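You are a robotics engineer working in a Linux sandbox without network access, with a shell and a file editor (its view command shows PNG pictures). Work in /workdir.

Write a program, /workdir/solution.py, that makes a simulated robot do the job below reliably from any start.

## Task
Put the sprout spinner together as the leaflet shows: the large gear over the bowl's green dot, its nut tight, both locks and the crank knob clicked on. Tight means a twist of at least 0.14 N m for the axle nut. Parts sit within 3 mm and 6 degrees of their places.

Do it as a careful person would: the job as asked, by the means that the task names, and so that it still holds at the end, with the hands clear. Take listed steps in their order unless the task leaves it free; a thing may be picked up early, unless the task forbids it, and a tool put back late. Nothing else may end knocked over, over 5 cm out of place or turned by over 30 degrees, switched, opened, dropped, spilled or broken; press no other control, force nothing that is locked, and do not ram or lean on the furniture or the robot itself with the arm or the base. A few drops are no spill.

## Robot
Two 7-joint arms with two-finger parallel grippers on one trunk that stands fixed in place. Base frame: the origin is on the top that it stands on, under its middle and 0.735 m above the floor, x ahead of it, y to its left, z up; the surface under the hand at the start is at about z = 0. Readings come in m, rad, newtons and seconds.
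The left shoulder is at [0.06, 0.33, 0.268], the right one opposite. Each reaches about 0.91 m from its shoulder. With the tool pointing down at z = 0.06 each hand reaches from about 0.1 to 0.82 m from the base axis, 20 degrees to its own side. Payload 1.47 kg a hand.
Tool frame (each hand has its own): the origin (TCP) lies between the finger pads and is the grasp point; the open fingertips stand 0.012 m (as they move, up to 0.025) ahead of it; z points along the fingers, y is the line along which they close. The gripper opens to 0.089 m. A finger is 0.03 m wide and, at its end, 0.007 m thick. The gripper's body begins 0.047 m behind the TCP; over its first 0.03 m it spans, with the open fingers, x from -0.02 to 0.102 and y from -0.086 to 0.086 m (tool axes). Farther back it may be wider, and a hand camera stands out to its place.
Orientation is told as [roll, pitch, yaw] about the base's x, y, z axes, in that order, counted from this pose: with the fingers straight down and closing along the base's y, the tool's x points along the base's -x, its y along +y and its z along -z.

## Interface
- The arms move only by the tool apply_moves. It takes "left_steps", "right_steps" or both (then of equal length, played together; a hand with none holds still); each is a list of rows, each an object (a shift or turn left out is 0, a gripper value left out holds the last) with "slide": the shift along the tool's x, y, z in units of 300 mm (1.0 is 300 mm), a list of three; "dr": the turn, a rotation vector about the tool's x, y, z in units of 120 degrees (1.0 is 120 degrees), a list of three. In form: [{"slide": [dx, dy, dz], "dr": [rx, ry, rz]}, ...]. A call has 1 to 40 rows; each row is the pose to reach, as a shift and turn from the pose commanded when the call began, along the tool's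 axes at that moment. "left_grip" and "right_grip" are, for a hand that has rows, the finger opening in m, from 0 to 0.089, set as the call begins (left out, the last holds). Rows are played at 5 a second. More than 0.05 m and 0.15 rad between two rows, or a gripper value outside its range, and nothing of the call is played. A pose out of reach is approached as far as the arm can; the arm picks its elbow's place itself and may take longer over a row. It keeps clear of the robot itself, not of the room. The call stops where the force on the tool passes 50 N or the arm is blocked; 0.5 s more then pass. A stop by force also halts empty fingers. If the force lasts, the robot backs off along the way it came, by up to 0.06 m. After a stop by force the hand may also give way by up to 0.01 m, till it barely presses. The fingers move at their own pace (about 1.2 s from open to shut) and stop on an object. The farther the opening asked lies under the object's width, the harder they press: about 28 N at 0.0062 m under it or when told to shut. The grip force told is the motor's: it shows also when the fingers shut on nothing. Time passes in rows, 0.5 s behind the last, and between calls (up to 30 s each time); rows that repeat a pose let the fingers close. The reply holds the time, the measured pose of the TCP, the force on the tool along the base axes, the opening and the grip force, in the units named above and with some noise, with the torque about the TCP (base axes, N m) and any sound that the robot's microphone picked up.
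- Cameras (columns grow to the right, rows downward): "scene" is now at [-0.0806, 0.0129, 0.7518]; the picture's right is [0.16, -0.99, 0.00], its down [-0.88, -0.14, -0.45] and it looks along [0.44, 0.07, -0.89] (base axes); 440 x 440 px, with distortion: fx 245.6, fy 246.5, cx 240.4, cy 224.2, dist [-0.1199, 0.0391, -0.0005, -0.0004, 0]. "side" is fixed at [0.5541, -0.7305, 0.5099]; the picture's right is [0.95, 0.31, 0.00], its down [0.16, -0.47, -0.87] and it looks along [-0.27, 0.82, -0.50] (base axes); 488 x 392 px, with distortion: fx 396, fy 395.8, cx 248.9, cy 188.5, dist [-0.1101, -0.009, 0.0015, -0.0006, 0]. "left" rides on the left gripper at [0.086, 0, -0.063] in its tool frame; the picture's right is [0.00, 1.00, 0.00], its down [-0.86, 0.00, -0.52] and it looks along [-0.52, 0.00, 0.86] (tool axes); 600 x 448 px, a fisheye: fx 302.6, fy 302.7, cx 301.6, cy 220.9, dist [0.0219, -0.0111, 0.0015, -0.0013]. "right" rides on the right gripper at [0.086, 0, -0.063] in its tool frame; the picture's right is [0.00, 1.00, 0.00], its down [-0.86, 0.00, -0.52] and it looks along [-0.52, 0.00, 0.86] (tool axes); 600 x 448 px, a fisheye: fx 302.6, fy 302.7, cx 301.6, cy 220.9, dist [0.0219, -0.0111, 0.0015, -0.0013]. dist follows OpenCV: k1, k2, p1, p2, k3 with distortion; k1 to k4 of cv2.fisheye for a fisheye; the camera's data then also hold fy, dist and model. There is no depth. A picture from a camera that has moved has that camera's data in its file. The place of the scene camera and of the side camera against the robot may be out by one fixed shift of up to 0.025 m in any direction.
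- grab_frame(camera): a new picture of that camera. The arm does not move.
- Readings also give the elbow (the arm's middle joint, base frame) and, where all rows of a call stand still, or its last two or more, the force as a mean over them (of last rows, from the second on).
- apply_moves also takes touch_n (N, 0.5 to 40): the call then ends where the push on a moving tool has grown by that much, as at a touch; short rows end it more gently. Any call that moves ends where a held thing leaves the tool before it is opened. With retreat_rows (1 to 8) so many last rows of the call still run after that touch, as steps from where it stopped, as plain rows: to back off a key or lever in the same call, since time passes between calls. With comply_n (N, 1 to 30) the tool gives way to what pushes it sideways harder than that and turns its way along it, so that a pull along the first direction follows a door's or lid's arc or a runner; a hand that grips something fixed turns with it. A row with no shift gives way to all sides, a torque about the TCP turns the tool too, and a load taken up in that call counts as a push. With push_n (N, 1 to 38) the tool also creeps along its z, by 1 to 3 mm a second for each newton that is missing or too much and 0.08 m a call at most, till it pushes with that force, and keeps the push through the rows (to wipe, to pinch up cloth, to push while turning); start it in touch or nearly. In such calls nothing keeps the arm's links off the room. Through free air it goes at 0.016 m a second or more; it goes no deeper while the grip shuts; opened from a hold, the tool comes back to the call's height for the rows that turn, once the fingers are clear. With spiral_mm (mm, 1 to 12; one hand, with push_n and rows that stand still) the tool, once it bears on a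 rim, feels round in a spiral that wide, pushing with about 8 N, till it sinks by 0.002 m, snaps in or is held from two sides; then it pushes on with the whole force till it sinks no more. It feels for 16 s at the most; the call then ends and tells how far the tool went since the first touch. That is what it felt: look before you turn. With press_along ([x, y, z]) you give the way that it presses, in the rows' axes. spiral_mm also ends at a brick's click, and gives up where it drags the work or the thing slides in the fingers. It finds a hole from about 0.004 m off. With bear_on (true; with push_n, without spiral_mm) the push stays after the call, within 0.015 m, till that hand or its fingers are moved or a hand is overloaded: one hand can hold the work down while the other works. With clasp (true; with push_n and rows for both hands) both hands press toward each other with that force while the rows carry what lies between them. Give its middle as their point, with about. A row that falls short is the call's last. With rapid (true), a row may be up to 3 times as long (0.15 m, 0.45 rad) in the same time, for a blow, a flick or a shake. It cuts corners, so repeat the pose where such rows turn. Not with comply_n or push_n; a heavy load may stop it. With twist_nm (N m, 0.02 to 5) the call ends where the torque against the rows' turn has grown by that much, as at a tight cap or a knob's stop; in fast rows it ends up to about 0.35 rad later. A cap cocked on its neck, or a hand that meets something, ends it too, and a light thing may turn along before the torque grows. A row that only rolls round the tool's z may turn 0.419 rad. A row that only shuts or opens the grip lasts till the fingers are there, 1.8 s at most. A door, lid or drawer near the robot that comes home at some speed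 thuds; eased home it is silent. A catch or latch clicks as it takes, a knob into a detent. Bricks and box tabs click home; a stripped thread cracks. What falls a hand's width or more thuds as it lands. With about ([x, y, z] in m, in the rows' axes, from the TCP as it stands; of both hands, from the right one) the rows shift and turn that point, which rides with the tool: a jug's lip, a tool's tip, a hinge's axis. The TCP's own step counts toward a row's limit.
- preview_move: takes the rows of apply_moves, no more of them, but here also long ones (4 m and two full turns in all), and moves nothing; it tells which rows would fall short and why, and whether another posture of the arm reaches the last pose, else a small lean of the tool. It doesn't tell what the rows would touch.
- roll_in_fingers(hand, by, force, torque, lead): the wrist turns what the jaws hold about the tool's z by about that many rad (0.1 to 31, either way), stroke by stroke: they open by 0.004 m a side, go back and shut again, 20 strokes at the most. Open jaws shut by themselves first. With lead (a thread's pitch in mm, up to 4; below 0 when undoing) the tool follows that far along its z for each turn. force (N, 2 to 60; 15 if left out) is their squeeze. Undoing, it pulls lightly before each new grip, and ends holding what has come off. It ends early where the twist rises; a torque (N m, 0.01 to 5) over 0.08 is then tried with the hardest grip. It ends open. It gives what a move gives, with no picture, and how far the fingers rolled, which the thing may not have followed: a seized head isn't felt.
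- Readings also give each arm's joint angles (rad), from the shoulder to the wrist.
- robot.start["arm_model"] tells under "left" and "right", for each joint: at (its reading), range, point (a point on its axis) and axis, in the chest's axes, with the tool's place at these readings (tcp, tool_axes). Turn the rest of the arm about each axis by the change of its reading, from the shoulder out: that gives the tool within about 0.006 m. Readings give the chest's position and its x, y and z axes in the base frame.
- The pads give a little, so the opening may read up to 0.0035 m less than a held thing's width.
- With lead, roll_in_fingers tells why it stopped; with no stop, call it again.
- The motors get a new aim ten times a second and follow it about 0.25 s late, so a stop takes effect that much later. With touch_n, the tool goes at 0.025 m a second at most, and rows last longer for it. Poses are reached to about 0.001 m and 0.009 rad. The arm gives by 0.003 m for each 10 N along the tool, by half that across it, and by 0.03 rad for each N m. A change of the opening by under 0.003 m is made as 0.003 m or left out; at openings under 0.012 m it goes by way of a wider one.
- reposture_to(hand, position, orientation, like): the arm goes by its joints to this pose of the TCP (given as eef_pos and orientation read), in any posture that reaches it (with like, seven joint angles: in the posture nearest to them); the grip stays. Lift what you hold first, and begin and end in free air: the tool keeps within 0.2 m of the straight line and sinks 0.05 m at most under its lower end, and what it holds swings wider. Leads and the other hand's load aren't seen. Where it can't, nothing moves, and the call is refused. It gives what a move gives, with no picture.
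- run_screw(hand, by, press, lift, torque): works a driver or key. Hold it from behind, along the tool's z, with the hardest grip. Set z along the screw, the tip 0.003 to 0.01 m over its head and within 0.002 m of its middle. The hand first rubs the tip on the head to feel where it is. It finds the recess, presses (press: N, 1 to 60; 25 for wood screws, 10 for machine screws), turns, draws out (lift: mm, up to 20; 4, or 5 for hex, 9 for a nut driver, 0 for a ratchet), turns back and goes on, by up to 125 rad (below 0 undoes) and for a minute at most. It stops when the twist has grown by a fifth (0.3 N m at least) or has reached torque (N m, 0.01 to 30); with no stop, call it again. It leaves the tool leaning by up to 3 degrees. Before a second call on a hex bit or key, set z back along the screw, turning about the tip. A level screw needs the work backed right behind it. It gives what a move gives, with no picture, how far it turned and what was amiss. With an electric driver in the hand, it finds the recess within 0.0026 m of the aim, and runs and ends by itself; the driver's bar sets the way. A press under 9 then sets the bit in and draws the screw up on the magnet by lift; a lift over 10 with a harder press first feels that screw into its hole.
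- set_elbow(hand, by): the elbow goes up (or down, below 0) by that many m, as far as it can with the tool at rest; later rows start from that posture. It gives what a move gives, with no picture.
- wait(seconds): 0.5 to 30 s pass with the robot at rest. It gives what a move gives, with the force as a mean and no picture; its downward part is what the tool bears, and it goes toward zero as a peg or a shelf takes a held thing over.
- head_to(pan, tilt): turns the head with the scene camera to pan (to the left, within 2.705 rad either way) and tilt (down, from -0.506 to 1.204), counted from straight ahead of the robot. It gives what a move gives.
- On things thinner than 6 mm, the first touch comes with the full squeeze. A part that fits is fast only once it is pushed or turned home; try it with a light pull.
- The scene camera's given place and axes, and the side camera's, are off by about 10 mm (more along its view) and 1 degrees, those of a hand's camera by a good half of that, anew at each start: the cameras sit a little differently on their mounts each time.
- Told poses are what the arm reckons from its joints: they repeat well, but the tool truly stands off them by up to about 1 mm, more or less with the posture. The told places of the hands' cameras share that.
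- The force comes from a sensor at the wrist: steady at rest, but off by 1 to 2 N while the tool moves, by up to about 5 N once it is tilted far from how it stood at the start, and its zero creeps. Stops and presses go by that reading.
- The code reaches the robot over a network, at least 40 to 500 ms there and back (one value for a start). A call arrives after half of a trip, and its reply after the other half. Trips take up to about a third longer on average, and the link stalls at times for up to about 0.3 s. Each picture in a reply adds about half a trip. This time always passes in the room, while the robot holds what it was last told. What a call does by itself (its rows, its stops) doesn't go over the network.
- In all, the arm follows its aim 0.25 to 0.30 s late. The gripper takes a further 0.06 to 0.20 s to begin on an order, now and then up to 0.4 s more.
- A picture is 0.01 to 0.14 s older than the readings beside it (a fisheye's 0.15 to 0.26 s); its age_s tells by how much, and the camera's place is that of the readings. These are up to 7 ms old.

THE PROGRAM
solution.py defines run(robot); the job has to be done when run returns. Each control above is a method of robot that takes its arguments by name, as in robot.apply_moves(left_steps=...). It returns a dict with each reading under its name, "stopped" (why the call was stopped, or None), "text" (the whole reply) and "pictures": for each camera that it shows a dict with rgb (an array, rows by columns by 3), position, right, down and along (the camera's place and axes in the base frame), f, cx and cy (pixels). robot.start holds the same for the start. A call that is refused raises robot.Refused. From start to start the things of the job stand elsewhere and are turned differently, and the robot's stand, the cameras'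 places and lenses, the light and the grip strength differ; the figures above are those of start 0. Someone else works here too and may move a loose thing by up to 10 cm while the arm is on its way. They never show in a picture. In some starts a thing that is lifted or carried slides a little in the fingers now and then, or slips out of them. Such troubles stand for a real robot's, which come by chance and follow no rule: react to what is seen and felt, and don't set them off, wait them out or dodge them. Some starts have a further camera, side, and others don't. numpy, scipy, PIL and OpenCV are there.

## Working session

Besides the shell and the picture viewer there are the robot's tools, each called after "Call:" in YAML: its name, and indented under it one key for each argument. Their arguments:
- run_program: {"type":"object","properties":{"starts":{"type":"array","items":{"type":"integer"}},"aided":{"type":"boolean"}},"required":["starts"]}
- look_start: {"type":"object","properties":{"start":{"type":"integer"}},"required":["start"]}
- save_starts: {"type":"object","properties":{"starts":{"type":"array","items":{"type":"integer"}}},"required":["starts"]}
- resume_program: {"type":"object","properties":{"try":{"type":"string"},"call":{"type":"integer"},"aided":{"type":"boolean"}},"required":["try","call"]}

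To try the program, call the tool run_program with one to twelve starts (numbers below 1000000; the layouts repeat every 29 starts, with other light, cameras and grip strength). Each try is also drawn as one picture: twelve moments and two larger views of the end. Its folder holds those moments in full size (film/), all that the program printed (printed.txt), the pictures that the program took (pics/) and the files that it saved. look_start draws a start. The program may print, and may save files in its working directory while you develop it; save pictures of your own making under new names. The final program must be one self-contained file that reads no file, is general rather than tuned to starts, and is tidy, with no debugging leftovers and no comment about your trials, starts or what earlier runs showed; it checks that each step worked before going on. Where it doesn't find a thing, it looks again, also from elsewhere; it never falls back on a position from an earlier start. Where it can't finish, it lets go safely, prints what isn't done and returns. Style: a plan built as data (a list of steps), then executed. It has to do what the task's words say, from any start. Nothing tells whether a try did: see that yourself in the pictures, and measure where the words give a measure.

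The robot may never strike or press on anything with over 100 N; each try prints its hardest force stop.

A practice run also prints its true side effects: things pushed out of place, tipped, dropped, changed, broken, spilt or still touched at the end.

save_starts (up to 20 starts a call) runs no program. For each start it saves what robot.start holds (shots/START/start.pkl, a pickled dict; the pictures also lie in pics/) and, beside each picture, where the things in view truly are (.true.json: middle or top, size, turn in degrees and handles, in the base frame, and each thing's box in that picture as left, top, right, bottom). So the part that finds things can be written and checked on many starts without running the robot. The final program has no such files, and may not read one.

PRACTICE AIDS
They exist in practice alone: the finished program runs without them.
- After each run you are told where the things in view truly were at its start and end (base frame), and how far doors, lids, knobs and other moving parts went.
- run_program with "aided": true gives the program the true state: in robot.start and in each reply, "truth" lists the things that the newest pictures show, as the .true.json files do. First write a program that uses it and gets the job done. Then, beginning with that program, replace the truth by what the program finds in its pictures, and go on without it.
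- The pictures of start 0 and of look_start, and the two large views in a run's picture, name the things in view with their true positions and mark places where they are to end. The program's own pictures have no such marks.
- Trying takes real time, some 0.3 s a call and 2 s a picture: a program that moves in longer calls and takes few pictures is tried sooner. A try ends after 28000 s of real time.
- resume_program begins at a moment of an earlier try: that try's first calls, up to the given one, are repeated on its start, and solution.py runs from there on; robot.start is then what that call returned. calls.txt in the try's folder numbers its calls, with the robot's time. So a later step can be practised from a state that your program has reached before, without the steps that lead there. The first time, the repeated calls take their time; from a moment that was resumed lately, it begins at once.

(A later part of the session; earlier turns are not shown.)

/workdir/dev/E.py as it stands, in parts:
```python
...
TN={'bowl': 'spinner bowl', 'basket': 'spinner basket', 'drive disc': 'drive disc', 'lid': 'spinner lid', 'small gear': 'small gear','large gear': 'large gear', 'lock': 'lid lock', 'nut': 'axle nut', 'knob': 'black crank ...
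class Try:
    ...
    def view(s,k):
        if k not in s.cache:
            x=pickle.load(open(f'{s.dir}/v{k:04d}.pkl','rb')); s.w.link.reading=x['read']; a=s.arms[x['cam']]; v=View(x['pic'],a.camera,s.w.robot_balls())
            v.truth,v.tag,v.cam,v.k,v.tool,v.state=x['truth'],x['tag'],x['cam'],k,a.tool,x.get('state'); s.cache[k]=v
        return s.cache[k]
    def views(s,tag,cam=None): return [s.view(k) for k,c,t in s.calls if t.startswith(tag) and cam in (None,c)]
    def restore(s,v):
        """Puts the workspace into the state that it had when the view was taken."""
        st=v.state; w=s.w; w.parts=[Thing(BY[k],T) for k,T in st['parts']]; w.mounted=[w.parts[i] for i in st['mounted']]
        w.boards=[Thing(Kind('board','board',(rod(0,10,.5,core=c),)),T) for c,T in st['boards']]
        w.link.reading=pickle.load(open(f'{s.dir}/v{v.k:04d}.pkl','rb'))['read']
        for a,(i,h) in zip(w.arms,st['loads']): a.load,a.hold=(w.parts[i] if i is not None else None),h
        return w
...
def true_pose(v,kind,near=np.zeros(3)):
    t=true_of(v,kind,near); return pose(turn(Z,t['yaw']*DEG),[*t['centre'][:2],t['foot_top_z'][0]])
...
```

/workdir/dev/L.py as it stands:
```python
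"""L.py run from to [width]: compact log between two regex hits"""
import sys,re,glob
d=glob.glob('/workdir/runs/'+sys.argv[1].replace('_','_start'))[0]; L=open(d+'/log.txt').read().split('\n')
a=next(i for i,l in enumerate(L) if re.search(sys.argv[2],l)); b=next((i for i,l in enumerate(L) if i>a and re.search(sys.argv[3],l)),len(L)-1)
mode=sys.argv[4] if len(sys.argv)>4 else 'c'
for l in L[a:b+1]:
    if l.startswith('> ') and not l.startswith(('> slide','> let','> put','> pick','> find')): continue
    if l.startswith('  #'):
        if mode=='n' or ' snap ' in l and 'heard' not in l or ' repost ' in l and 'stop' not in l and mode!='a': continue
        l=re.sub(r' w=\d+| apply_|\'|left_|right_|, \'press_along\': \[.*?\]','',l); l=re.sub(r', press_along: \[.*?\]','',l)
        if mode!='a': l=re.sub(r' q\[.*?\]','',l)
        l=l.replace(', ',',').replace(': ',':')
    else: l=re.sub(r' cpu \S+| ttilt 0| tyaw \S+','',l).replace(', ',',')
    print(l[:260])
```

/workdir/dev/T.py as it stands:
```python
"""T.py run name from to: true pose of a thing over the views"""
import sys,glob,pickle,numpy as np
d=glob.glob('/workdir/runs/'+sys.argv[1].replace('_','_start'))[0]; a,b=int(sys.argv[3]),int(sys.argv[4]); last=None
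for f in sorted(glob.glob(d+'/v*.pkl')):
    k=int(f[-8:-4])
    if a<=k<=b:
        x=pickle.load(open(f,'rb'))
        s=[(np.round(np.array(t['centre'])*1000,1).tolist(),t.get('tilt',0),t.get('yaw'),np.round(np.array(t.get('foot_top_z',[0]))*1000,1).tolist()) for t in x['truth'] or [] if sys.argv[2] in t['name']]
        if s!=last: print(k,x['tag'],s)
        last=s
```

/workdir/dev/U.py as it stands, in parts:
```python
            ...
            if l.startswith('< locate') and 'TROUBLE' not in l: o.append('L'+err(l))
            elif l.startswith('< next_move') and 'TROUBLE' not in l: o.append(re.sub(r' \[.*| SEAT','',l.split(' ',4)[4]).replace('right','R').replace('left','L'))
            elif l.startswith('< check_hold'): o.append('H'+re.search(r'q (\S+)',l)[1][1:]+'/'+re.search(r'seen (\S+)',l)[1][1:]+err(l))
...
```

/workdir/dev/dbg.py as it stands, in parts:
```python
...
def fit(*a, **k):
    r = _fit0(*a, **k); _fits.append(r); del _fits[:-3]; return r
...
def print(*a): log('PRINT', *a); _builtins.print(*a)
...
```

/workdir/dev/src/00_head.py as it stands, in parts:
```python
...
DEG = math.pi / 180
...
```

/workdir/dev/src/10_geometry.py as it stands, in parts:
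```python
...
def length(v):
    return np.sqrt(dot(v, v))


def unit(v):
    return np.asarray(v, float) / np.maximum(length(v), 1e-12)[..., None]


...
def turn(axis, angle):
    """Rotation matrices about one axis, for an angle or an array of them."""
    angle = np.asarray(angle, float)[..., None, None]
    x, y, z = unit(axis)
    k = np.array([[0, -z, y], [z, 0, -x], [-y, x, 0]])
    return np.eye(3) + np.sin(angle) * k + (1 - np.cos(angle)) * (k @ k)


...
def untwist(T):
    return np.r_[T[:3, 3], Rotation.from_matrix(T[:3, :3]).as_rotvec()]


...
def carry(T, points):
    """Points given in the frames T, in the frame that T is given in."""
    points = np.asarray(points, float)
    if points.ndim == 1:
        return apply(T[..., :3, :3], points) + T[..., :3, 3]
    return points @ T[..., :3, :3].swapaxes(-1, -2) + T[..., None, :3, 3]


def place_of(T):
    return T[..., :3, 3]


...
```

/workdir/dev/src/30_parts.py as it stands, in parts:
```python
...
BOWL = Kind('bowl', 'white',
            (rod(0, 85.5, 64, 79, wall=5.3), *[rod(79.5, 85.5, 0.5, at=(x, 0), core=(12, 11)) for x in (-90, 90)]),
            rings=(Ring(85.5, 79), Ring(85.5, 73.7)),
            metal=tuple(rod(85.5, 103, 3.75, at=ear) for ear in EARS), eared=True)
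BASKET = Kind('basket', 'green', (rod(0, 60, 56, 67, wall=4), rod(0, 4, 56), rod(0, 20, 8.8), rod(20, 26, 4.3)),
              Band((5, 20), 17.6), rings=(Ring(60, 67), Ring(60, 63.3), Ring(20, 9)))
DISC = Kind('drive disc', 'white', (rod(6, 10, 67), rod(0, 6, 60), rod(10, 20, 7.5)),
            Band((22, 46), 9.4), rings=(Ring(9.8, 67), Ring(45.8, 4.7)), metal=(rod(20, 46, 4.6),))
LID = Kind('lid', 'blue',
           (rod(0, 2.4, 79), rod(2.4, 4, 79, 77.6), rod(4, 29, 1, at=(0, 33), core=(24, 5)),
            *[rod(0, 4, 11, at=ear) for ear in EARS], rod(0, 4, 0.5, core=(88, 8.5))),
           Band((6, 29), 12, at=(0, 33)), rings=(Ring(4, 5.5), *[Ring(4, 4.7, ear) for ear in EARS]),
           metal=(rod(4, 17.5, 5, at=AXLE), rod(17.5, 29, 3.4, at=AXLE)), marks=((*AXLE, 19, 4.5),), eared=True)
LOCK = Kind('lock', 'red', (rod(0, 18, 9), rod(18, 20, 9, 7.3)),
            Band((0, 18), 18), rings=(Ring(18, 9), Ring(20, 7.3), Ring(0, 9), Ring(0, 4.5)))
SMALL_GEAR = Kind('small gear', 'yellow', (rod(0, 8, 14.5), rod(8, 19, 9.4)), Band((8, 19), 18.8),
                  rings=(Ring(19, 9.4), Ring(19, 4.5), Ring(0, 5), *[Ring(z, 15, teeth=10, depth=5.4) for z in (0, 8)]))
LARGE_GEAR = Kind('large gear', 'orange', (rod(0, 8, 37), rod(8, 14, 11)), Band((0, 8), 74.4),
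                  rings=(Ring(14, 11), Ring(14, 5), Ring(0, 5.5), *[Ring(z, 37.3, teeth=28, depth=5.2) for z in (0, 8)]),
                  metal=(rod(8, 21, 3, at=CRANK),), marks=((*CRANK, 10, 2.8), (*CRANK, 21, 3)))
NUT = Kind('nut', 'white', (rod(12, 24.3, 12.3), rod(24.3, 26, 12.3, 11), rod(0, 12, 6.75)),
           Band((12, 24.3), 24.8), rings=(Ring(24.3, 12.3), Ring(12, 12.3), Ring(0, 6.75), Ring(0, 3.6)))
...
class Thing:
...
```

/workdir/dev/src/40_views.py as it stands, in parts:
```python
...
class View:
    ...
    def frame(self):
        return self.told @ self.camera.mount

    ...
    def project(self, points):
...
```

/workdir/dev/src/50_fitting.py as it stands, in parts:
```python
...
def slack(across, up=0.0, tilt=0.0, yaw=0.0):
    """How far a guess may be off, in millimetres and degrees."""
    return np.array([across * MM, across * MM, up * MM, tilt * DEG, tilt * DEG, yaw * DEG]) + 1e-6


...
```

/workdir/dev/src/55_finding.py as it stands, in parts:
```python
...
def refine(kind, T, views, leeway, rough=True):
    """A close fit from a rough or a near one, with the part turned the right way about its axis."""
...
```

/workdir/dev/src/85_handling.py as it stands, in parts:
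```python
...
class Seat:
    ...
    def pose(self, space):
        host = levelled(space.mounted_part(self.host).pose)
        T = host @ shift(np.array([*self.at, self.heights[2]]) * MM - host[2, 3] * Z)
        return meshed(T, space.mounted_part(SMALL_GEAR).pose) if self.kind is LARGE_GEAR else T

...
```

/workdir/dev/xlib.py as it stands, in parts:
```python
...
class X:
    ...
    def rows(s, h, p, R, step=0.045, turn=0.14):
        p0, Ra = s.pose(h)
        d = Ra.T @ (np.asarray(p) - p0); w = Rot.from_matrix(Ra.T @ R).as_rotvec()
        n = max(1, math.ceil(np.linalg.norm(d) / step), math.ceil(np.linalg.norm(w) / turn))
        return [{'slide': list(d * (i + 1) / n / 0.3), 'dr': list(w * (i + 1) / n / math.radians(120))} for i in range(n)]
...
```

```bash
cd /workdir; for s in 0 1 3 7 12; do echo "-- $s"; python dev/L.py 022_$s "STEP 6" "STEP 8" c | grep -E "push_n|heard|slide_on s|next_move|grip:0.03\}.*|inspect lock" | awk '/next_move/{print; next} /push_n/{print; p=1; next} p&&/grip:0.03/{print; p=0} /inspect lock/{print}' | sed 's/ t=[0-9.]*//; s/steps:6,//; s/steps:1,//; s/stopped.*//; s/the [a-z]* tool went since the first touch//' | cut -c1-135; done
```

```text
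-- 0
< next_move right a-15 u0 d2.5 t15 SEAT
  #181 {push_n:3.8} p[275.7,-10.1,133.3] F[-0.8,-1.2,2.3] M[-0.05,0.04,0.01] gap 17.6
  #182 {push_n:9.8,spiral_mm:4} p[276.4,-11.8,121.1] F[-0.4,-0.6,1.5] M[0.02,-0.11,0.02] gap 17.6 :[0.0001,-0.0015,-0.0118] heard:snap 
  #183 {push_n:3.8} p[276.3,-11.8,120.9] F[-1.2,-1.1,3.2] M[-0.07,-0.09,0.03] gap 17.6
  #184 {grip:0.03} p[275.9,-11.9,119.9] F[-0.4,-0.1,0.0] M[0.01,-0.05,0.0] gap 29.6
< inspect lock mid[270.2,-14.7,100.5] tilt 0.0 yaw -1.9 ERR[0.2,0.3,-0.5]
< next_move left a-30 u11 d2.5 t30 SEAT
  #214 {push_n:3.4} p[317.4,162.2,125.6] F[-1.7,1.2,2.3] M[-0.09,-0.26,0.05] gap 17.6
  #215 {push_n:11.4} p[317.7,162.3,125.5] F[-3.6,1.0,10.6] M[-0.09,-0.2,0.04] gap 17.6
  #216 {push_n:16.4} p[317.7,162.2,124.6] F[-5.6,3.9,15.2] M[0.01,-0.19,0.05] gap 17.6 heard:snap
  #217 {grip:0.03} p[317.6,162.3,124.6] F[-2.2,0.7,-0.7] M[-0.09,-0.23,0.04] gap 29.6
< inspect lock mid[316.7,163.2,100.5] tilt 0.0 yaw -61.9 ERR[-0.3,1.2,-0.5]
-- 1
< next_move right a-15 u0 d2.5 t15 SEAT
  #171 {push_n:4.1} p[295.5,-216.4,122.3] F[-1.3,2.8,3.1] M[-0.04,0.01,0.03] gap 17.7
  #172 {push_n:4.1} p[295.6,-216.3,122.3] F[-1.2,0.3,3.6] M[-0.05,0.01,0.03] gap 17.7
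  #173 {push_n:12.1} p[295.7,-216.3,122.1] F[-4.3,1.4,11.5] M[-0.09,0.13,0.03] gap 17.7
  #174 {push_n:17.1} p[295.9,-216.1,121.0] F[-5.7,-1.7,14.6] M[-0.16,0.11,0.03] gap 17.7 heard:snap
  #175 {grip:0.03} p[295.8,-216.1,120.9] F[-0.1,0.6,0.2] M[-0.06,-0.03,0.03] gap 29.6
< inspect lock mid[291.0,-218.7,100.5] tilt 0.0 yaw -44.0 ERR[0.0,-0.7,-0.5]
< next_move right a0 u-0 d6.0 t0 SEAT
  #213 {push_n:3.8} p[304.0,-35.2,126.4] F[0.1,3.8,0.7] M[0.02,0.05,0.02] gap 17.7
  #214 {push_n:3.8} p[304.1,-35.3,122.7] F[0.6,3.6,1.7] M[0.03,0.04,0.03] gap 17.7
  #215 {push_n:3.8} p[304.0,-35.1,119.5] F[-0.1,3.1,2.4] M[0.0,0.05,0.03] gap 17.7
  #216 {push_n:3.8} p[304.1,-35.1,119.4] F[-0.7,2.3,4.5] M[-0.02,0.06,0.03] gap 17.7
  #217 {push_n:11.8} p[304.5,-34.7,119.1] F[-2.8,-0.2,11.3] M[-0.05,0.1,0.04] gap 17.7
  #218 {push_n:16.8} p[304.6,-34.1,117.8] F[-2.8,-1.6,16.6] M[-0.1,0.1,0.02] gap 17.7 heard:snap
  #219 {grip:0.03} p[304.5,-34.4,117.5] F[0.2,0.7,0.4] M[-0.08,0.03,0.03] gap 29.9
< inspect lock mid[304.1,-34.8,100.5] tilt 0.0 yaw -41.4 ERR[0.1,0.2,-0.5]
-- 3
< next_move right a-15 u-8 d-0.0 t15 SEAT
< next_move right a-0 u-0 d6.0 t0 SEAT
  #201 {push_n:4.2} p[373.4,-297.2,119.7] F[0.0,-1.0,4.2] M[0.04,0.02,0.0] gap 17.8
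  #202 {push_n:12.2} p[373.3,-297.4,119.6] F[-3.9,-1.9,11.5] M[0.04,0.09,-0.01] gap 17.8
  #203 {push_n:17.2} p[373.6,-297.6,118.4] F[-6.4,-2.9,16.4] M[0.0,0.16,0.03] gap 17.8 heard:snap
  #204 {grip:0.03} p[373.5,-297.7,118.4] F[0.3,-0.2,0.1] M[0.03,0.04,0.0] gap 29.6
< inspect lock mid[372.6,-297.6,100.5] tilt 0.0 yaw 12.6 ERR[-1.4,0.4,-0.5]
< next_move left a-15 u-9 d-0.0 t15 SEAT
  #235 {push_n:3.9} p[333.1,-131.7,126.2] F[2.2,-0.8,1.0] M[0.01,-0.14,-0.03] gap 17.8
  #236 {push_n:3.9} p[333.1,-132.1,121.8] F[0.7,0.3,3.8] M[0.09,-0.1,-0.04] gap 17.8
  #237 {push_n:3.9} p[333.0,-132.1,121.8] F[0.7,0.4,3.7] M[0.09,-0.08,-0.04] gap 17.8
  #238 {push_n:11.9} p[333.3,-132.4,121.6] F[-1.0,3.6,11.2] M[0.23,0.05,-0.05] gap 17.8
  #239 {push_n:16.9} p[333.5,-132.1,120.4] F[-2.1,6.0,16.3] M[0.32,0.14,-0.03] gap 17.8 heard:snap
  #240 {grip:0.03} p[333.4,-132.1,120.3] F[-0.5,-0.3,0.1] M[0.04,-0.07,-0.01] gap 29.6
< inspect lock mid[321.4,-121.0,100.5] tilt 0.0 yaw -78.5 ERR[-0.6,-0.0,-0.5]
-- 7
< next_move right a-30 u10 d4.5 t30 SEAT
  #229 {push_n:3.7} p[369.9,-187.8,126.3] F[0.5,0.6,-0.3] M[0.03,-0.13,-0.02] gap 17.7
  #230 {push_n:3.7} p[369.8,-188.0,122.6] F[-0.6,-0.1,4.9] M[0.05,-0.02,-0.01] gap 17.7
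  #231 {push_n:3.7} p[369.8,-188.0,122.7] F[-0.3,0.3,4.8] M[0.06,-0.06,-0.02] gap 17.7
  #232 {push_n:11.7} p[370.0,-188.1,122.2] F[-1.7,0.6,12.6] M[0.04,0.0,0.0] gap 17.7
  #233 {push_n:16.7} p[370.1,-188.2,121.4] F[-3.8,0.4,16.4] M[0.09,0.15,0.01] gap 17.7 heard:snap
  #234 {grip:0.03} p[369.8,-188.3,121.4] F[-0.5,0.2,-0.5] M[0.01,-0.06,0.0] gap 29.6
< inspect lock mid[369.5,-188.7,100.5] tilt 0.0 yaw -60.3 ERR[0.5,-0.7,-0.5]
< next_move left a-30 u10 d4.5 t30 SEAT
  #269 {push_n:4.4} p[325.1,-9.9,132.8] F[-1.5,-0.6,4.9] M[-0.08,0.04,0.02] gap 17.7
  #270 {push_n:10.4,spiral_mm:4} p[324.9,-10.4,123.5] F[-0.7,0.1,2.1] M[-0.02,-0.01,0.02] gap 17.7 :[0.0,-0.0005,-0.009] 
  #271 {push_n:4.4} p[325.0,-10.5,123.4] F[-1.5,1.7,5.9] M[0.0,0.03,0.02] gap 17.7
  #272 {push_n:12.4} p[325.0,-10.7,123.3] F[-3.0,3.5,11.0] M[0.04,0.06,0.01] gap 17.7
  #273 {push_n:17.4} p[325.1,-10.8,123.1] F[-4.2,5.2,16.1] M[0.07,0.09,0.02] gap 17.7
  #274 {push_n:21.4} p[325.3,-10.8,122.1] F[-5.5,6.5,20.6] M[0.17,0.14,0.04] gap 17.7 heard:snap
  #275 {grip:0.03} p[325.3,-10.8,122.1] F[-0.1,0.3,0.3] M[-0.05,0.0,0.04] gap 29.6
< inspect lock mid[323.1,-9.4,100.5] tilt 0.0 yaw -16.0 ERR[-0.9,0.6,-0.5]
-- 12
< next_move left a-0 u0 d6.0 t0 SEAT
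  #180 {push_n:3.8} p[293.2,219.9,120.2] F[-0.9,-0.3,4.8] M[0.07,0.09,-0.01] gap 17.5
  #181 {push_n:3.8} p[292.9,220.1,120.2] F[1.1,-2.6,2.7] M[-0.04,0.06,0.01] gap 17.5
  #182 {push_n:11.8} p[293.3,220.0,119.9] F[-2.7,-0.9,12.0] M[0.02,0.15,0.01] gap 17.5
  #183 {push_n:16.8} p[293.3,219.6,118.9] F[-5.2,0.4,15.5] M[0.15,0.1,-0.02] gap 17.5 heard:snap
  #184 {grip:0.03} p[293.2,219.7,118.9] F[0.3,-0.4,-0.1] M[0.05,0.05,0.01] gap 30.4
< inspect lock mid[291.5,219.3,100.5] tilt 0.0 yaw -168.2 ERR[-0.5,0.3,-0.5]
< next_move left a-90 u11 d5.5 t0 RELAY90 [0.24,0.0,0.019]
< next_move left a75 u-8 d1.0 t15 SEAT
  #246 {push_n:3.7} p[283.5,421.6,124.1] F[-0.8,0.5,3.2] M[-0.06,0.02,-0.08] gap 17.5
  #247 {push_n:9.7,spiral_mm:4} p[283.2,422.5,112.8] F[1.9,-0.3,0.0] M[-0.09,0.02,-0.07] gap 17.5 :[-0.0003,0.0007,-0.0109] heard:snap 
  #248 {push_n:3.7} p[283.3,422.6,112.8] F[1.4,-0.6,3.3] M[-0.11,0.01,-0.07] gap 17.5
  #249 {grip:0.03} p[283.3,422.6,112.7] F[1.1,-1.2,-0.3] M[0.0,0.02,-0.09] gap 30.0
< inspect lock mid[288.5,403.4,100.5] tilt 0.0 yaw -72.8 ERR[-1.5,0.4,-0.5]
```

```bash
cd /workdir; python dev/L.py 022_7 "STEP 8" "Traceback" c | sed 's/ t=[0-9.]*//; s/steps:6,//; s/steps:1,//; s/stopped in row.*//; s/the [a-z]* tool went since the first touch//' | grep -v "steps:2}" | cut -c1-170; python dev/T.py 022_7 "small" 280 400;  python dev/T.py 022_7 "disc" 280 400
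```

```text
=== STEP 8 small gear onto the shaft call 283
< best_nearby q 0.45 small gear mid[372.5,55.8,15.8] tilt 26.8 yaw -84.3 ERR[-0.5,0.8,0.8] ttilt 29
< best_nearby q 0.45 small gear mid[372.9,55.6,14.9] tilt 27.9 yaw -83.2 ERR[-0.1,0.6,-0.1] ttilt 29
< locate small gear mid[372.9,55.6,14.9] tilt 27.9 yaw -83.2 ERR[-0.1,0.6,-0.1] ttilt 29
< next_move left a-30 u-1 d2.5 t2 SEAT
> pick_up small gear left
  #291 {grip:0.0308} p[384.0,66.2,85.6] F[-0.1,-0.4,1.0] M[0.1,-0.02,-0.01] gap 30.7
  #294 {steps:12,touch_n:6} p[374.4,55.5,54.0] F[-0.3,-0.2,0.6] M[0.03,-0.04,0.0] gap 30.7
  #295 {steps:8,touch_n:6} p[374.2,55.3,40.1] F[-0.3,-0.2,0.8] M[0.04,-0.04,-0.01] gap 30.7
  #298 {grip:0.0} p[373.4,55.7,41.9] F[-0.5,-0.1,2.6] M[-0.01,-0.02,0.01] gap 18.8
  #299 {steps:12,touch_n:12} p[373.7,55.5,91.6] F[-0.3,-0.2,0.3] M[0.04,-0.03,-0.01] gap 18.8
< pick_up q 0.61 seen 1.00 small gear mid[373.5,55.4,64.6] tilt 28.2 yaw -83.3 ERR[0.5,0.4,49.6] ttilt 29
< check_hold q 0.33 seen 0.51 change [-0.6,0.1,3.3,0.5,4.2,-0.0] small gear mid[345.5,-97.1,144.3] tilt 4.2 yaw 21.2 ERR[-1.5,-1.1,2.3] ttilt 3
< check_host True q 0.64 seen 0.84 lid mid[348.2,-97.9,100.2] tilt 0.1 yaw -75.5 ERR[2.2,1.1,0.2]
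> slide_on small gear left
  #306 {touch_n:6} p[334.1,-101.3,142.7] F[-0.9,0.9,-0.2] M[-0.1,-0.15,-0.1] gap 18.8
  #309 {steps:27,touch_n:3} p[334.2,-101.7,142.4] F[-0.8,1.0,0.3] M[-0.09,-0.14,-0.09] gap 18.8 
  #310 {push_n:3.9} p[334.0,-101.5,142.3] F[-0.8,0.6,3.3] M[-0.1,-0.19,-0.1] gap 18.8
  #311 {steps:10,push_n:3.9} p[336.1,-105.4,142.4] F[-1.8,1.7,3.7] M[-0.11,-0.18,-0.13] gap 18.8
  #312 {steps:10,push_n:3.9} p[338.6,-109.0,142.2] F[-1.9,2.4,4.0] M[-0.11,-0.16,-0.15] gap 18.8
  #313 {steps:10,push_n:3.9} p[334.8,-104.2,142.4] F[-1.1,0.3,3.0] M[-0.12,-0.19,-0.12] gap 18.8
  #314 {steps:10,push_n:3.9} p[333.4,-98.4,142.3] F[-1.1,-0.3,4.4] M[-0.07,-0.15,-0.05] gap 18.8
  #315 {steps:10,push_n:3.9} p[334.4,-92.8,142.4] F[-1.5,-1.0,3.4] M[0.0,-0.1,0.0] gap 18.8
  #316 {steps:10,push_n:3.9} p[334.3,-100.7,142.3] F[-2.0,1.7,4.3] M[-0.1,-0.15,-0.11] gap 18.8
  #317 {push_n:9.9,spiral_mm:4} p[330.1,-103.2,122.1] F[-0.4,1.0,1.5] M[-0.11,-0.11,-0.1] gap 18.8 :[-0.0041,-0.0024,-0.0203] 
  #318 {push_n:3.9} p[330.2,-103.5,122.0] F[-0.9,1.6,2.8] M[-0.08,-0.12,-0.07] gap 18.8
  #319 {steps:10,push_n:3.9} p[332.3,-108.5,121.8] F[-1.1,2.1,3.2] M[-0.09,-0.14,-0.12] gap 18.8
  #320 {steps:10,push_n:3.9} p[336.5,-112.5,121.7] F[-2.3,2.8,3.5] M[-0.13,-0.07,-0.1] gap 18.8
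  #321 {steps:10,push_n:3.9} p[332.3,-107.5,121.9] F[-0.4,1.5,4.6] M[-0.1,-0.13,-0.06] gap 18.8
  #322 {steps:10,push_n:3.9} p[329.3,-99.9,121.8] F[1.1,-1.0,2.8] M[-0.07,-0.11,-0.04] gap 18.8
  #323 {steps:10,push_n:3.9} p[330.0,-93.3,121.8] F[1.6,-1.4,4.8] M[0.02,-0.08,0.03] gap 18.8
  #324 {steps:10,push_n:3.9} p[329.9,-102.7,121.8] F[-0.8,2.8,4.1] M[-0.04,-0.12,-0.09] gap 18.8
< slide_on TROUBLE the small gear stops 3 mm short of its seat
PRINT small gear onto the shaft: the small gear stops 3 mm short of its seat
  #325 {steps:10,touch_n:12} p[329.9,-103.6,163.3] F[-1.0,0.8,-0.1] M[-0.09,-0.14,-0.09] gap 18.8
> put_down left
< check_hold q 0.31 seen 0.50 change [-0.2,0.0,-2.2,0.1,1.1,-0.0] small gear mid[178.4,27.9,63.9] tilt 91.0 yaw 52.5 ERR[0.4,-0.1,0.9] ttilt 85
  #331 {steps:10,touch_n:6} p[195.3,45.7,35.9] F[-0.1,-1.9,1.7] M[0.35,-0.09,-0.13] gap 18.8
  #332 {steps:15,touch_n:2} p[195.1,45.8,31.7] F[0.0,-2.2,2.2] M[0.34,-0.09,-0.15] gap 18.8 
> let_go left
  #333 {grip:0.0308} p[195.1,45.8,31.7] F[-0.1,-2.0,1.7] M[0.34,-0.11,-0.13] gap 30.7
  #334 {steps:14,touch_n:12} p[233.0,82.8,69.4] F[-0.3,-1.9,1.7] M[0.34,-0.12,-0.12] gap 30.7
  #335 {grip:0.0888} p[232.9,82.7,69.2] F[-0.1,-1.8,1.7] M[0.34,-0.11,-0.13] gap 88.4
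< best_nearby q 0.33 small gear mid[181.8,38.2,14.5] tilt 90.0 yaw 73.4 ERR[1.8,0.2,2.5] ttilt 112
< best_nearby q 0.30 small gear mid[181.9,38.5,14.5] tilt 90.0 yaw 73.1 ERR[1.9,0.5,2.5] ttilt 112
< locate small gear mid[181.9,38.5,14.5] tilt 90.0 yaw 73.1 ERR[1.9,0.5,2.5] ttilt 112
< next_move left a-45 u-1 d-0.0 t45 SEAT
> pick_up small gear left
  #341 {grip:0.0308} p[480.0,330.4,360.4] F[-0.4,-0.3,0.6] M[0.02,-0.05,-0.01] gap 30.4
  #345 {steps:12,touch_n:6} p[203.1,59.6,41.9] F[0.0,-1.6,1.6] M[0.31,-0.08,-0.11] gap 30.4
  #346 {steps:8,touch_n:6} p[196.9,53.4,33.0] F[0.0,-1.8,1.7] M[0.33,-0.08,-0.13] gap 30.4
  #347 {grip:0.0} p[197.1,53.5,33.5] F[-0.1,-1.8,3.4] M[0.26,-0.03,-0.11] gap 18.0
  #348 {steps:11,touch_n:12} p[198.1,53.5,82.7] F[-0.1,-1.8,1.2] M[0.3,-0.07,-0.12] gap 18.0
< pick_up q 0.25 seen 1.00 small gear mid[183.0,38.5,63.7] tilt 90.0 yaw 73.4 ERR[3.0,0.5,51.7] ttilt 112
< check_hold q 0.32 seen 0.56 change [0.2,-0.1,-0.1,-0.6,-1.1,0.0] small gear mid[348.3,-98.3,141.4] tilt 1.4 yaw 28.4 ERR[-1.7,-1.3,3.4] ttilt 27
< check_host True q 0.46 seen 0.76 lid mid[348.5,-98.6,100.2] tilt 0.0 yaw -75.5 ERR[2.5,0.4,0.2]
> slide_on small gear left
  #356 {steps:5,touch_n:6} p[329.9,-98.8,145.0] F[-0.8,0.4,0.2] M[-0.03,-0.13,-0.05] gap 18.0
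  #359 {steps:26,touch_n:3} p[330.5,-98.3,144.1] F[-0.4,-0.4,0.6] M[-0.07,-0.17,-0.07] gap 18.0 
  #360 {push_n:4.0} p[329.6,-99.6,140.5] F[0.3,-2.1,2.2] M[-0.16,-0.24,-0.12] gap 18.0
  #361 {push_n:4.0} p[329.7,-99.8,140.0] F[0.1,-1.2,3.6] M[-0.12,-0.27,-0.1] gap 18.0
  #362 {steps:10,push_n:4.0} p[331.7,-104.6,140.3] F[-0.6,0.9,4.3] M[-0.12,-0.25,-0.17] gap 18.0
  #363 {steps:10,push_n:4.0} p[333.7,-109.0,140.0] F[-0.6,1.4,3.0] M[-0.11,-0.24,-0.2] gap 18.0
  #364 {steps:10,push_n:4.0} p[330.6,-102.5,140.4] F[-0.2,-0.7,2.1] M[-0.12,-0.26,-0.14] gap 18.0
  #365 {steps:10,push_n:4.0} p[330.1,-95.2,139.8] F[-0.4,-2.5,2.2] M[-0.1,-0.16,-0.08] gap 18.0
  #366 {steps:10,push_n:4.0} p[332.3,-89.1,139.3] F[-1.2,-3.7,4.4] M[0.02,-0.12,0.07] gap 18.0
  #367 {steps:10,push_n:4.0} p[330.4,-99.1,139.0] F[-1.0,-0.4,5.0] M[-0.09,-0.24,-0.12] gap 18.0
  #368 {push_n:10.0,spiral_mm:4} p[329.0,-100.4,137.5] F[-4.7,-0.4,8.0] M[-0.08,-0.24,-0.04] gap 18.0 :[-0.0012,-0.0011,-0.0019]
  #369 {steps:10,push_n:4.0} p[330.5,-105.7,137.7] F[-4.2,0.6,4.5] M[-0.09,-0.2,-0.18] gap 18.0
  #370 {steps:10,push_n:4.0} p[333.5,-110.2,137.9] F[-4.0,0.5,3.3] M[-0.11,-0.21,-0.23] gap 18.0
  #371 {steps:10,push_n:4.0} p[330.0,-103.5,137.8] F[-3.9,-1.7,2.6] M[-0.1,-0.19,-0.09] gap 18.0
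  #372 {steps:10,push_n:4.0} p[329.2,-95.6,137.8] F[-3.8,-2.6,3.2] M[-0.07,-0.09,-0.01] gap 18.0
  #373 {steps:10,push_n:4.0} p[332.0,-89.0,138.3] F[-4.4,-3.4,4.1] M[0.03,-0.02,0.06] gap 18.0
  #374 {steps:10,push_n:4.0} p[329.0,-100.1,138.1] F[-4.2,-0.8,4.7] M[-0.14,-0.21,-0.15] gap 18.0
< slide_on TROUBLE the small gear stops 17 mm short of its seat
PRINT small gear onto the shaft: the small gear stops 17 mm short of its seat
  #375 {steps:7,touch_n:12} p[331.9,-97.8,164.8] F[-1.3,0.3,-0.1] M[-0.04,-0.18,-0.06] gap 18.0
> put_down left
  #379 repost {hand:left} p[202.1,32.1,144.5] F[0.8,-1.7,2.3] M[0.31,-0.03,-0.13] gap 0.0 heard:thud stopped (left hand):the held thing left the tool; the commanded pose 
< travel TROUBLE the small gear slipped out of the fingers
Traceback (most recent call last):
281 inspect [([373.0, 55.0, 15.0], 29, 57.0, [-3.0, 33.0])]
303 mount [([347.0, -96.0, 142.0], 3, 160.0, [132.0, 153.0])]
330 put_down [([178.0, 28.0, 63.0], 85, 142.0, [42.0, 84.0])]
337 locate [([180.0, 38.0, 12.0], 112, 122.0, [-10.0, 35.0])]
353 mount [([350.0, -97.0, 138.0], 27, 111.0, [120.0, 155.0])]
384 put_down [([7.0, -267.0, 12.0], 112, -40.0, [-10.0, 35.0])]
281 inspect [([346.0, -99.0, 87.0], 0, -75.0, [64.0, 110.0])]
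330 put_down [([347.0, -99.0, 87.0], 0, -81.0, [64.0, 110.0])]
384 put_down [([345.0, -100.0, 87.0], 0, -64.0, [64.0, 110.0])]
```

```bash
cd /workdir; F='s/ t=[0-9.]*//; s/steps:6,//; s/steps:1,//; s/stopped in row.*//'; python dev/L.py 022_0 "STEP 8" "slide_on small" c | sed "$F" | grep -v "steps:2}" | cut -c1-170; python dev/L.py 022_0 "STEP 10" "check_hold" n | cut -c1-170;  python dev/L.py 022_12 "STEP 8" "put_down" a | sed "$F" | grep -v "steps:2}" | tail -12 | cut -c1-230
```

```text
=== STEP 8 small gear onto the shaft call 227
< best_nearby q 0.60 small gear mid[303.1,228.6,9.5] tilt 0.0 yaw 20.5 ERR[-0.9,-1.4,-0.5]
< best_nearby q 0.49 small gear mid[303.2,228.9,7.1] tilt 1.4 yaw 20.6 ERR[-0.8,-1.1,-2.9]
< locate small gear mid[303.2,228.9,7.1] tilt 1.4 yaw 20.6 ERR[-0.8,-1.1,-2.9]
< next_move right a15 u3 d4.0 t16 SEAT
> pick_up small gear right
  #235 {grip:0.0308} p[310.9,243.3,80.6] F[-0.7,-0.5,0.2] M[0.07,-0.1,0.01] gap 30.8
  #238 {steps:12,touch_n:6} p[314.1,237.4,41.6] F[-0.3,-0.2,0.4] M[0.05,-0.05,0.0] gap 30.8
  #239 {steps:7,touch_n:6} p[311.4,235.4,31.4] F[-0.2,-0.3,0.1] M[0.05,-0.03,0.0] gap 30.8
  #242 {grip:0.0} p[311.9,235.6,31.5] F[-0.7,-0.8,2.7] M[0.02,-0.04,0.0] gap 23.6
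< pick_up TROUBLE the fingers did not shut on the small gear as they should
PRINT small gear onto the shaft: the fingers did not shut on the small gear as they should
> let_go right
  #243 {grip:0.0356} p[311.8,235.3,30.1] F[-0.4,-0.3,0.2] M[0.05,-0.05,0.0] gap 36.0
  #244 {steps:15,touch_n:12} p[326.4,246.6,92.2] F[-0.4,-0.5,0.0] M[0.07,-0.05,-0.02] gap 36.0
  #245 {grip:0.0888} p[326.3,246.6,92.2] F[-0.3,-0.5,-0.2] M[0.06,-0.02,-0.02] gap 88.8
< best_nearby q 0.58 small gear mid[304.9,225.6,9.5] tilt 0.0 yaw 19.3 ERR[-0.1,-0.4,-0.5]
< best_nearby q 0.42 small gear mid[306.7,228.8,9.5] tilt 0.0 yaw 18.9 ERR[1.7,2.8,-0.5]
< locate small gear mid[306.7,228.8,9.5] tilt 0.0 yaw 18.9 ERR[1.7,2.8,-0.5]
< next_move right a-15 u-5 d4.5 t15 SEAT
> pick_up small gear right
  #253 {grip:0.0308} p[312.1,239.3,80.1] F[-0.5,-0.2,0.2] M[0.03,-0.06,0.01] gap 30.8
  #256 {steps:12,touch_n:6} p[317.7,235.6,43.5] F[-0.3,-0.3,0.1] M[0.05,-0.04,-0.01] gap 30.8
  #257 {steps:7,touch_n:6} p[315.2,233.4,32.4] F[-0.5,-0.6,-0.4] M[0.07,-0.05,-0.01] gap 30.8
  #260 {grip:0.0} p[315.7,234.0,32.9] F[0.0,0.4,3.0] M[-0.01,-0.09,0.01] gap 18.8
  #261 {steps:11,touch_n:12} p[315.4,233.6,82.3] F[-0.5,-0.3,0.2] M[0.05,-0.07,0.0] gap 18.8
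< pick_up q 0.62 seen 1.00 small gear mid[306.4,227.9,58.9] tilt 0.2 yaw 18.8 ERR[1.4,1.9,48.9]
< check_hold q 0.17 seen 0.54 change [-3.2,-2.2,-5.1,1.0,-1.0,-0.2] small gear mid[291.1,73.4,141.7] tilt 0.0 yaw 136.3 ERR[-1.9,1.4,-0.3]
< check_host True q 0.52 seen 0.80 lid mid[294.3,74.2,100.0] tilt 0.0 yaw -104.7 ERR[1.3,0.2,0.0]
> slide_on small gear right
=== STEP 10 screw the nut tight call 325 t=592
< best_nearby q 0.62 nut mid[324.4,-377.7,13.0] tilt 0.0 yaw -37.3 ERR[-1.6,-0.7,-0.0]
< best_nearby q 0.57 nut mid[325.2,-377.3,13.0] tilt 0.0 yaw -35.0 ERR[-0.8,-0.3,-0.0]
< best_nearby q 0.52 nut mid[325.0,-379.4,13.0] tilt 180.0 yaw -90.0 ERR[-1.0,-2.4,0.0]
< best_nearby q 0.41 nut mid[324.6,-379.5,8.8] tilt 2.3 yaw -10.0 ERR[-1.4,-2.5,-4.2]
< locate nut mid[324.6,-379.5,8.8] tilt 2.3 yaw -10.0 ERR[-1.4,-2.5,-4.2]
< next_move right a-0 u0 d11.5 t2 SEAT
> pick_up nut right
< pick_up TROUBLE the nut is no longer where it was
PRINT screw the nut tight: the nut is no longer where it was
> let_go right
< best_nearby q 0.65 nut mid[325.5,-378.3,13.0] tilt 0.0 yaw -38.7 ERR[-0.5,-1.3,-0.0]
< best_nearby q 0.59 nut mid[325.7,-377.3,13.0] tilt 0.0 yaw -30.6 ERR[-0.3,-0.3,-0.0]
< locate nut mid[325.7,-377.3,13.0] tilt 0.0 yaw -30.6 ERR[-0.3,-0.3,-0.0]
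< next_move right a0 u-0 d11.5 t0 SEAT
> pick_up nut right
< pick_up q 0.70 seen 1.00 nut mid[327.6,-376.1,62.7] tilt 0.4 yaw -30.6 ERR[1.6,0.9,49.7]
< check_hold q 0.29 seen 0.47 change [-0.2,-0.6,-3.1,-3.0,0.9,0.0] nut mid[246.1,84.8,144.7] tilt 3.2 yaw -27.1 ERR[0.1,0.8,-1.3]
> pick_up small gear left
  #260 {grip:0.0308} p[183.4,650.3,89.4] F[0.7,-0.6,-0.1] M[0.08,0.11,0.02] gap 30.4 q[-1.24,-0.28,0.06,2.86,-0.37,0.36,-2.24]
  #261 repost {hand:left} p[192.5,700.7,102.8] F[0.9,-0.7,-0.2] M[0.08,0.13,-0.08] gap 30.4 q[-1.16,0.34,-0.07,1.97,0.03,1.36,-0.01]
  #263 {steps:12,touch_n:6} p[184.1,675.9,57.8] F[0.6,-0.6,-0.1] M[0.07,0.07,-0.04] gap 30.4 q[-1.2,0.35,-0.03,2.11,0.02,1.21,-0.0]
  #264 {steps:8,touch_n:6} p[182.0,670.6,46.1] F[1.1,-1.0,0.1] M[0.12,0.14,-0.1] gap 30.4 q[-1.2,0.36,-0.03,2.14,0.02,1.17,-0.0]
  #267 {grip:0.0} p[181.9,670.6,47.2] F[0.4,-0.8,0.6] M[0.13,0.13,-0.09] gap 18.6 q[-1.2,0.35,-0.03,2.14,0.02,1.18,-0.0]
  #268 {steps:11,touch_n:12} p[181.9,669.8,96.6] F[0.7,-0.6,0.0] M[0.08,0.09,-0.08] gap 18.6 q[-1.19,0.25,-0.04,2.11,0.01,1.3,-0.0]
< pick_up q 0.63 seen 1.00 small gear mid[180.0,664.2,68.9] tilt 0.1 yaw 27.1 ERR[-1.0,-0.8,48.9]
< carry_to TROUBLE no arm gets to where it is needed
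PRINT small gear onto the shaft: no arm gets to where it is needed
  #269 {steps:17,touch_n:12} p[181.7,669.5,172.4] F[0.7,-1.0,-0.3] M[0.1,0.1,-0.07] gap 18.6 q[-1.18,0.13,-0.05,2.03,0.01,1.5,0.0]
> put_down left
```

```bash
cd /workdir/dev; cat > t51.py <<'E'
from E import *
# single-view errors of level parts, expressed in the camera's axes
for name in sys.argv[1:]:
    t=Try(name); rows={'left':[],'right':[]}
    for k,c,tag in t.calls:
        if tag not in('locate','pick_up','inspect'): continue
        v=t.view(k); w=t.restore(v)
        for kind in (BASKET,DISC,LID,SMALL_GEAR,LARGE_GEAR,LOCK,NUT):
            for tr in [x for x in v.truth or [] if x['name']==TN[kind.name] and x.get('tilt',0)<1]:
                T=pose(turn(Z,tr['yaw']*DEG),[*tr['centre'][:2],round(tr['foot_top_z'][0],3)])
                mid=carry(T,kind.middle); uv=v.project(mid)
                if length(uv-[300,220])>90 or length(mid-v.eye)>.24 or kind is LID: continue
                if T[2,3]>.012: continue
                th=Thing(kind,T)
                f=refine(kind,T,[v],slack(3,0,0,10),rough=False)
                if f.quality>.4:
                    e=place_of(f.pose-T); ray=unit(mid-v.eye); e=e-ray*(e@ray); 
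                    rows[c].append(np.r_[e@v.frame[:3,:2]*1000,length(mid-v.eye)*1000,place_of(f.pose-T)[:2]*1000])
    for c,r in rows.items():
        r=np.array(r); print(name,c,len(r),'mean(cam x,y)',r[:,:2].mean(0).round(2),'sd',r[:,:2].std(0).round(2),'world mean',r[:,3:].mean(0).round(2),'sd',r[:,3:].std(0).round(2),'mount',(untwist(t.arms[c].camera.mount)*1000).round(1))
E
python t51.py 022_0 022_1 022_3 022_4 022_7 022_12 2>&1 | grep -v Warn
```

```text
022_0 left 13 mean(cam x,y) [ 0.12 -0.58] sd [0.48 0.81] world mean [-0.6  -0.82] sd [0.5  0.43] mount [ -1.3   1.    0.1 -12.    3.7  -5.6]
022_0 right 11 mean(cam x,y) [-0.22 -1.14] sd [0.7 0.6] world mean [0.95 1.53] sd [0.61 0.62] mount [ 1.2 -3.2  5.5 -0.5 -1.5  0. ]
022_1 left 8 mean(cam x,y) [-0.27 -0.37] sd [0.52 0.66] world mean [-0.34  0.51] sd [0.59 0.64] mount [-4.   1.9  3.8  0.   0.4  3.9]
022_1 right 17 mean(cam x,y) [ 0.59 -0.21] sd [0.77 0.7 ] world mean [-0.05 -1.22] sd [0.42 0.42] mount [ 2.  -4.3  0.5 15.4 -2.9 -2.7]
022_3 left 9 mean(cam x,y) [ 0.03 -0.02] sd [0.57 0.54] world mean [ 0.11 -0.57] sd [0.5  0.27] mount [-2.1  3.9 -0.9 13.4 -4.9  1.2]
022_3 right 9 mean(cam x,y) [ 0.07 -0.39] sd [0.7  0.75] world mean [-0.35  1.05] sd [0.29 0.54] mount [-5.7 -6.7  2.3 -0.8  4.6  3.1]
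022_4 left 2 mean(cam x,y) [-0.31 -0.84] sd [0.13 0.07] world mean [-0.27 -0.82] sd [0.2  0.19] mount [ 7.5  0.5  6.9  2.2  6.6 -2.7]
022_4 right 4 mean(cam x,y) [-0.64 -0.26] sd [0.38 0.68] world mean [ 0.97 -0.66] sd [0.45 0.18] mount [-2.3 -8.  14.4  1.   1.8 -1.6]
022_7 left 9 mean(cam x,y) [-0.19  0.24] sd [0.43 0.35] world mean [0.33 0.32] sd [0.31 0.35] mount [-4.2  0.1  5.  -9.5 -5.4  5.7]
022_7 right 3 mean(cam x,y) [-0.04 -0.14] sd [0.7  0.33] world mean [-0.38  0.45] sd [0.41 0.41] mount [-0.3 -3.5 12.6  0.4  0.2  1.1]
022_12 left 18 mean(cam x,y) [ 0.12 -0.02] sd [0.8  0.95] world mean [-0.31  0.74] sd [0.74 0.95] mount [ 3.6 -2.4 -0.1 -9.6  3.2 -6.6]
022_12 right 3 mean(cam x,y) [ 0.58 -0.17] sd [0.54 0.58] world mean [ 0.46 -0.43] sd [0.47 0.62] mount [-1.6 -0.1  2.9  1.8  6.1 -2.6]
```

```bash
cd /workdir/dev; cat > t52.py <<'E'
from E import *
for name in sys.argv[1:]:
    t=Try(name); out={}
    for h in ('left','right'):
        vs=t.views('calibrate',h)[-5:]; T=true_pose(vs[-1],BOWL); T[2,3]=0
        f=fit(BOWL,T,vs,slack(8,0,0,5),(6,5,3,2,2,1.5)); out[h]=place_of(f.pose-T)[:2]*1000
    print(name,out['left'].round(2),out['right'].round(2),'right-left',(out['right']-out['left']).round(2))
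E
python t52.py 022_0 022_1 022_3 022_4 022_7 022_12 2>&1 | grep -v Warn
```

```text
022_0 [0.38 0.24] [0.98 1.09] right-left [0.6  0.85]
022_1 [-0.24  1.06] [ 0.02 -0.72] right-left [ 0.27 -1.78]
022_3 [ 0.61 -0.75] [-0.55  0.55] right-left [-1.16  1.3 ]
022_4 [-0.59 -0.24] [ 0.56 -0.35] right-left [ 1.15 -0.12]
022_7 [1.44 0.55] [-0.1   0.83] right-left [-1.54  0.29]
022_12 [0.26 1.84] [0.7  0.18] right-left [ 0.44 -1.66]
```

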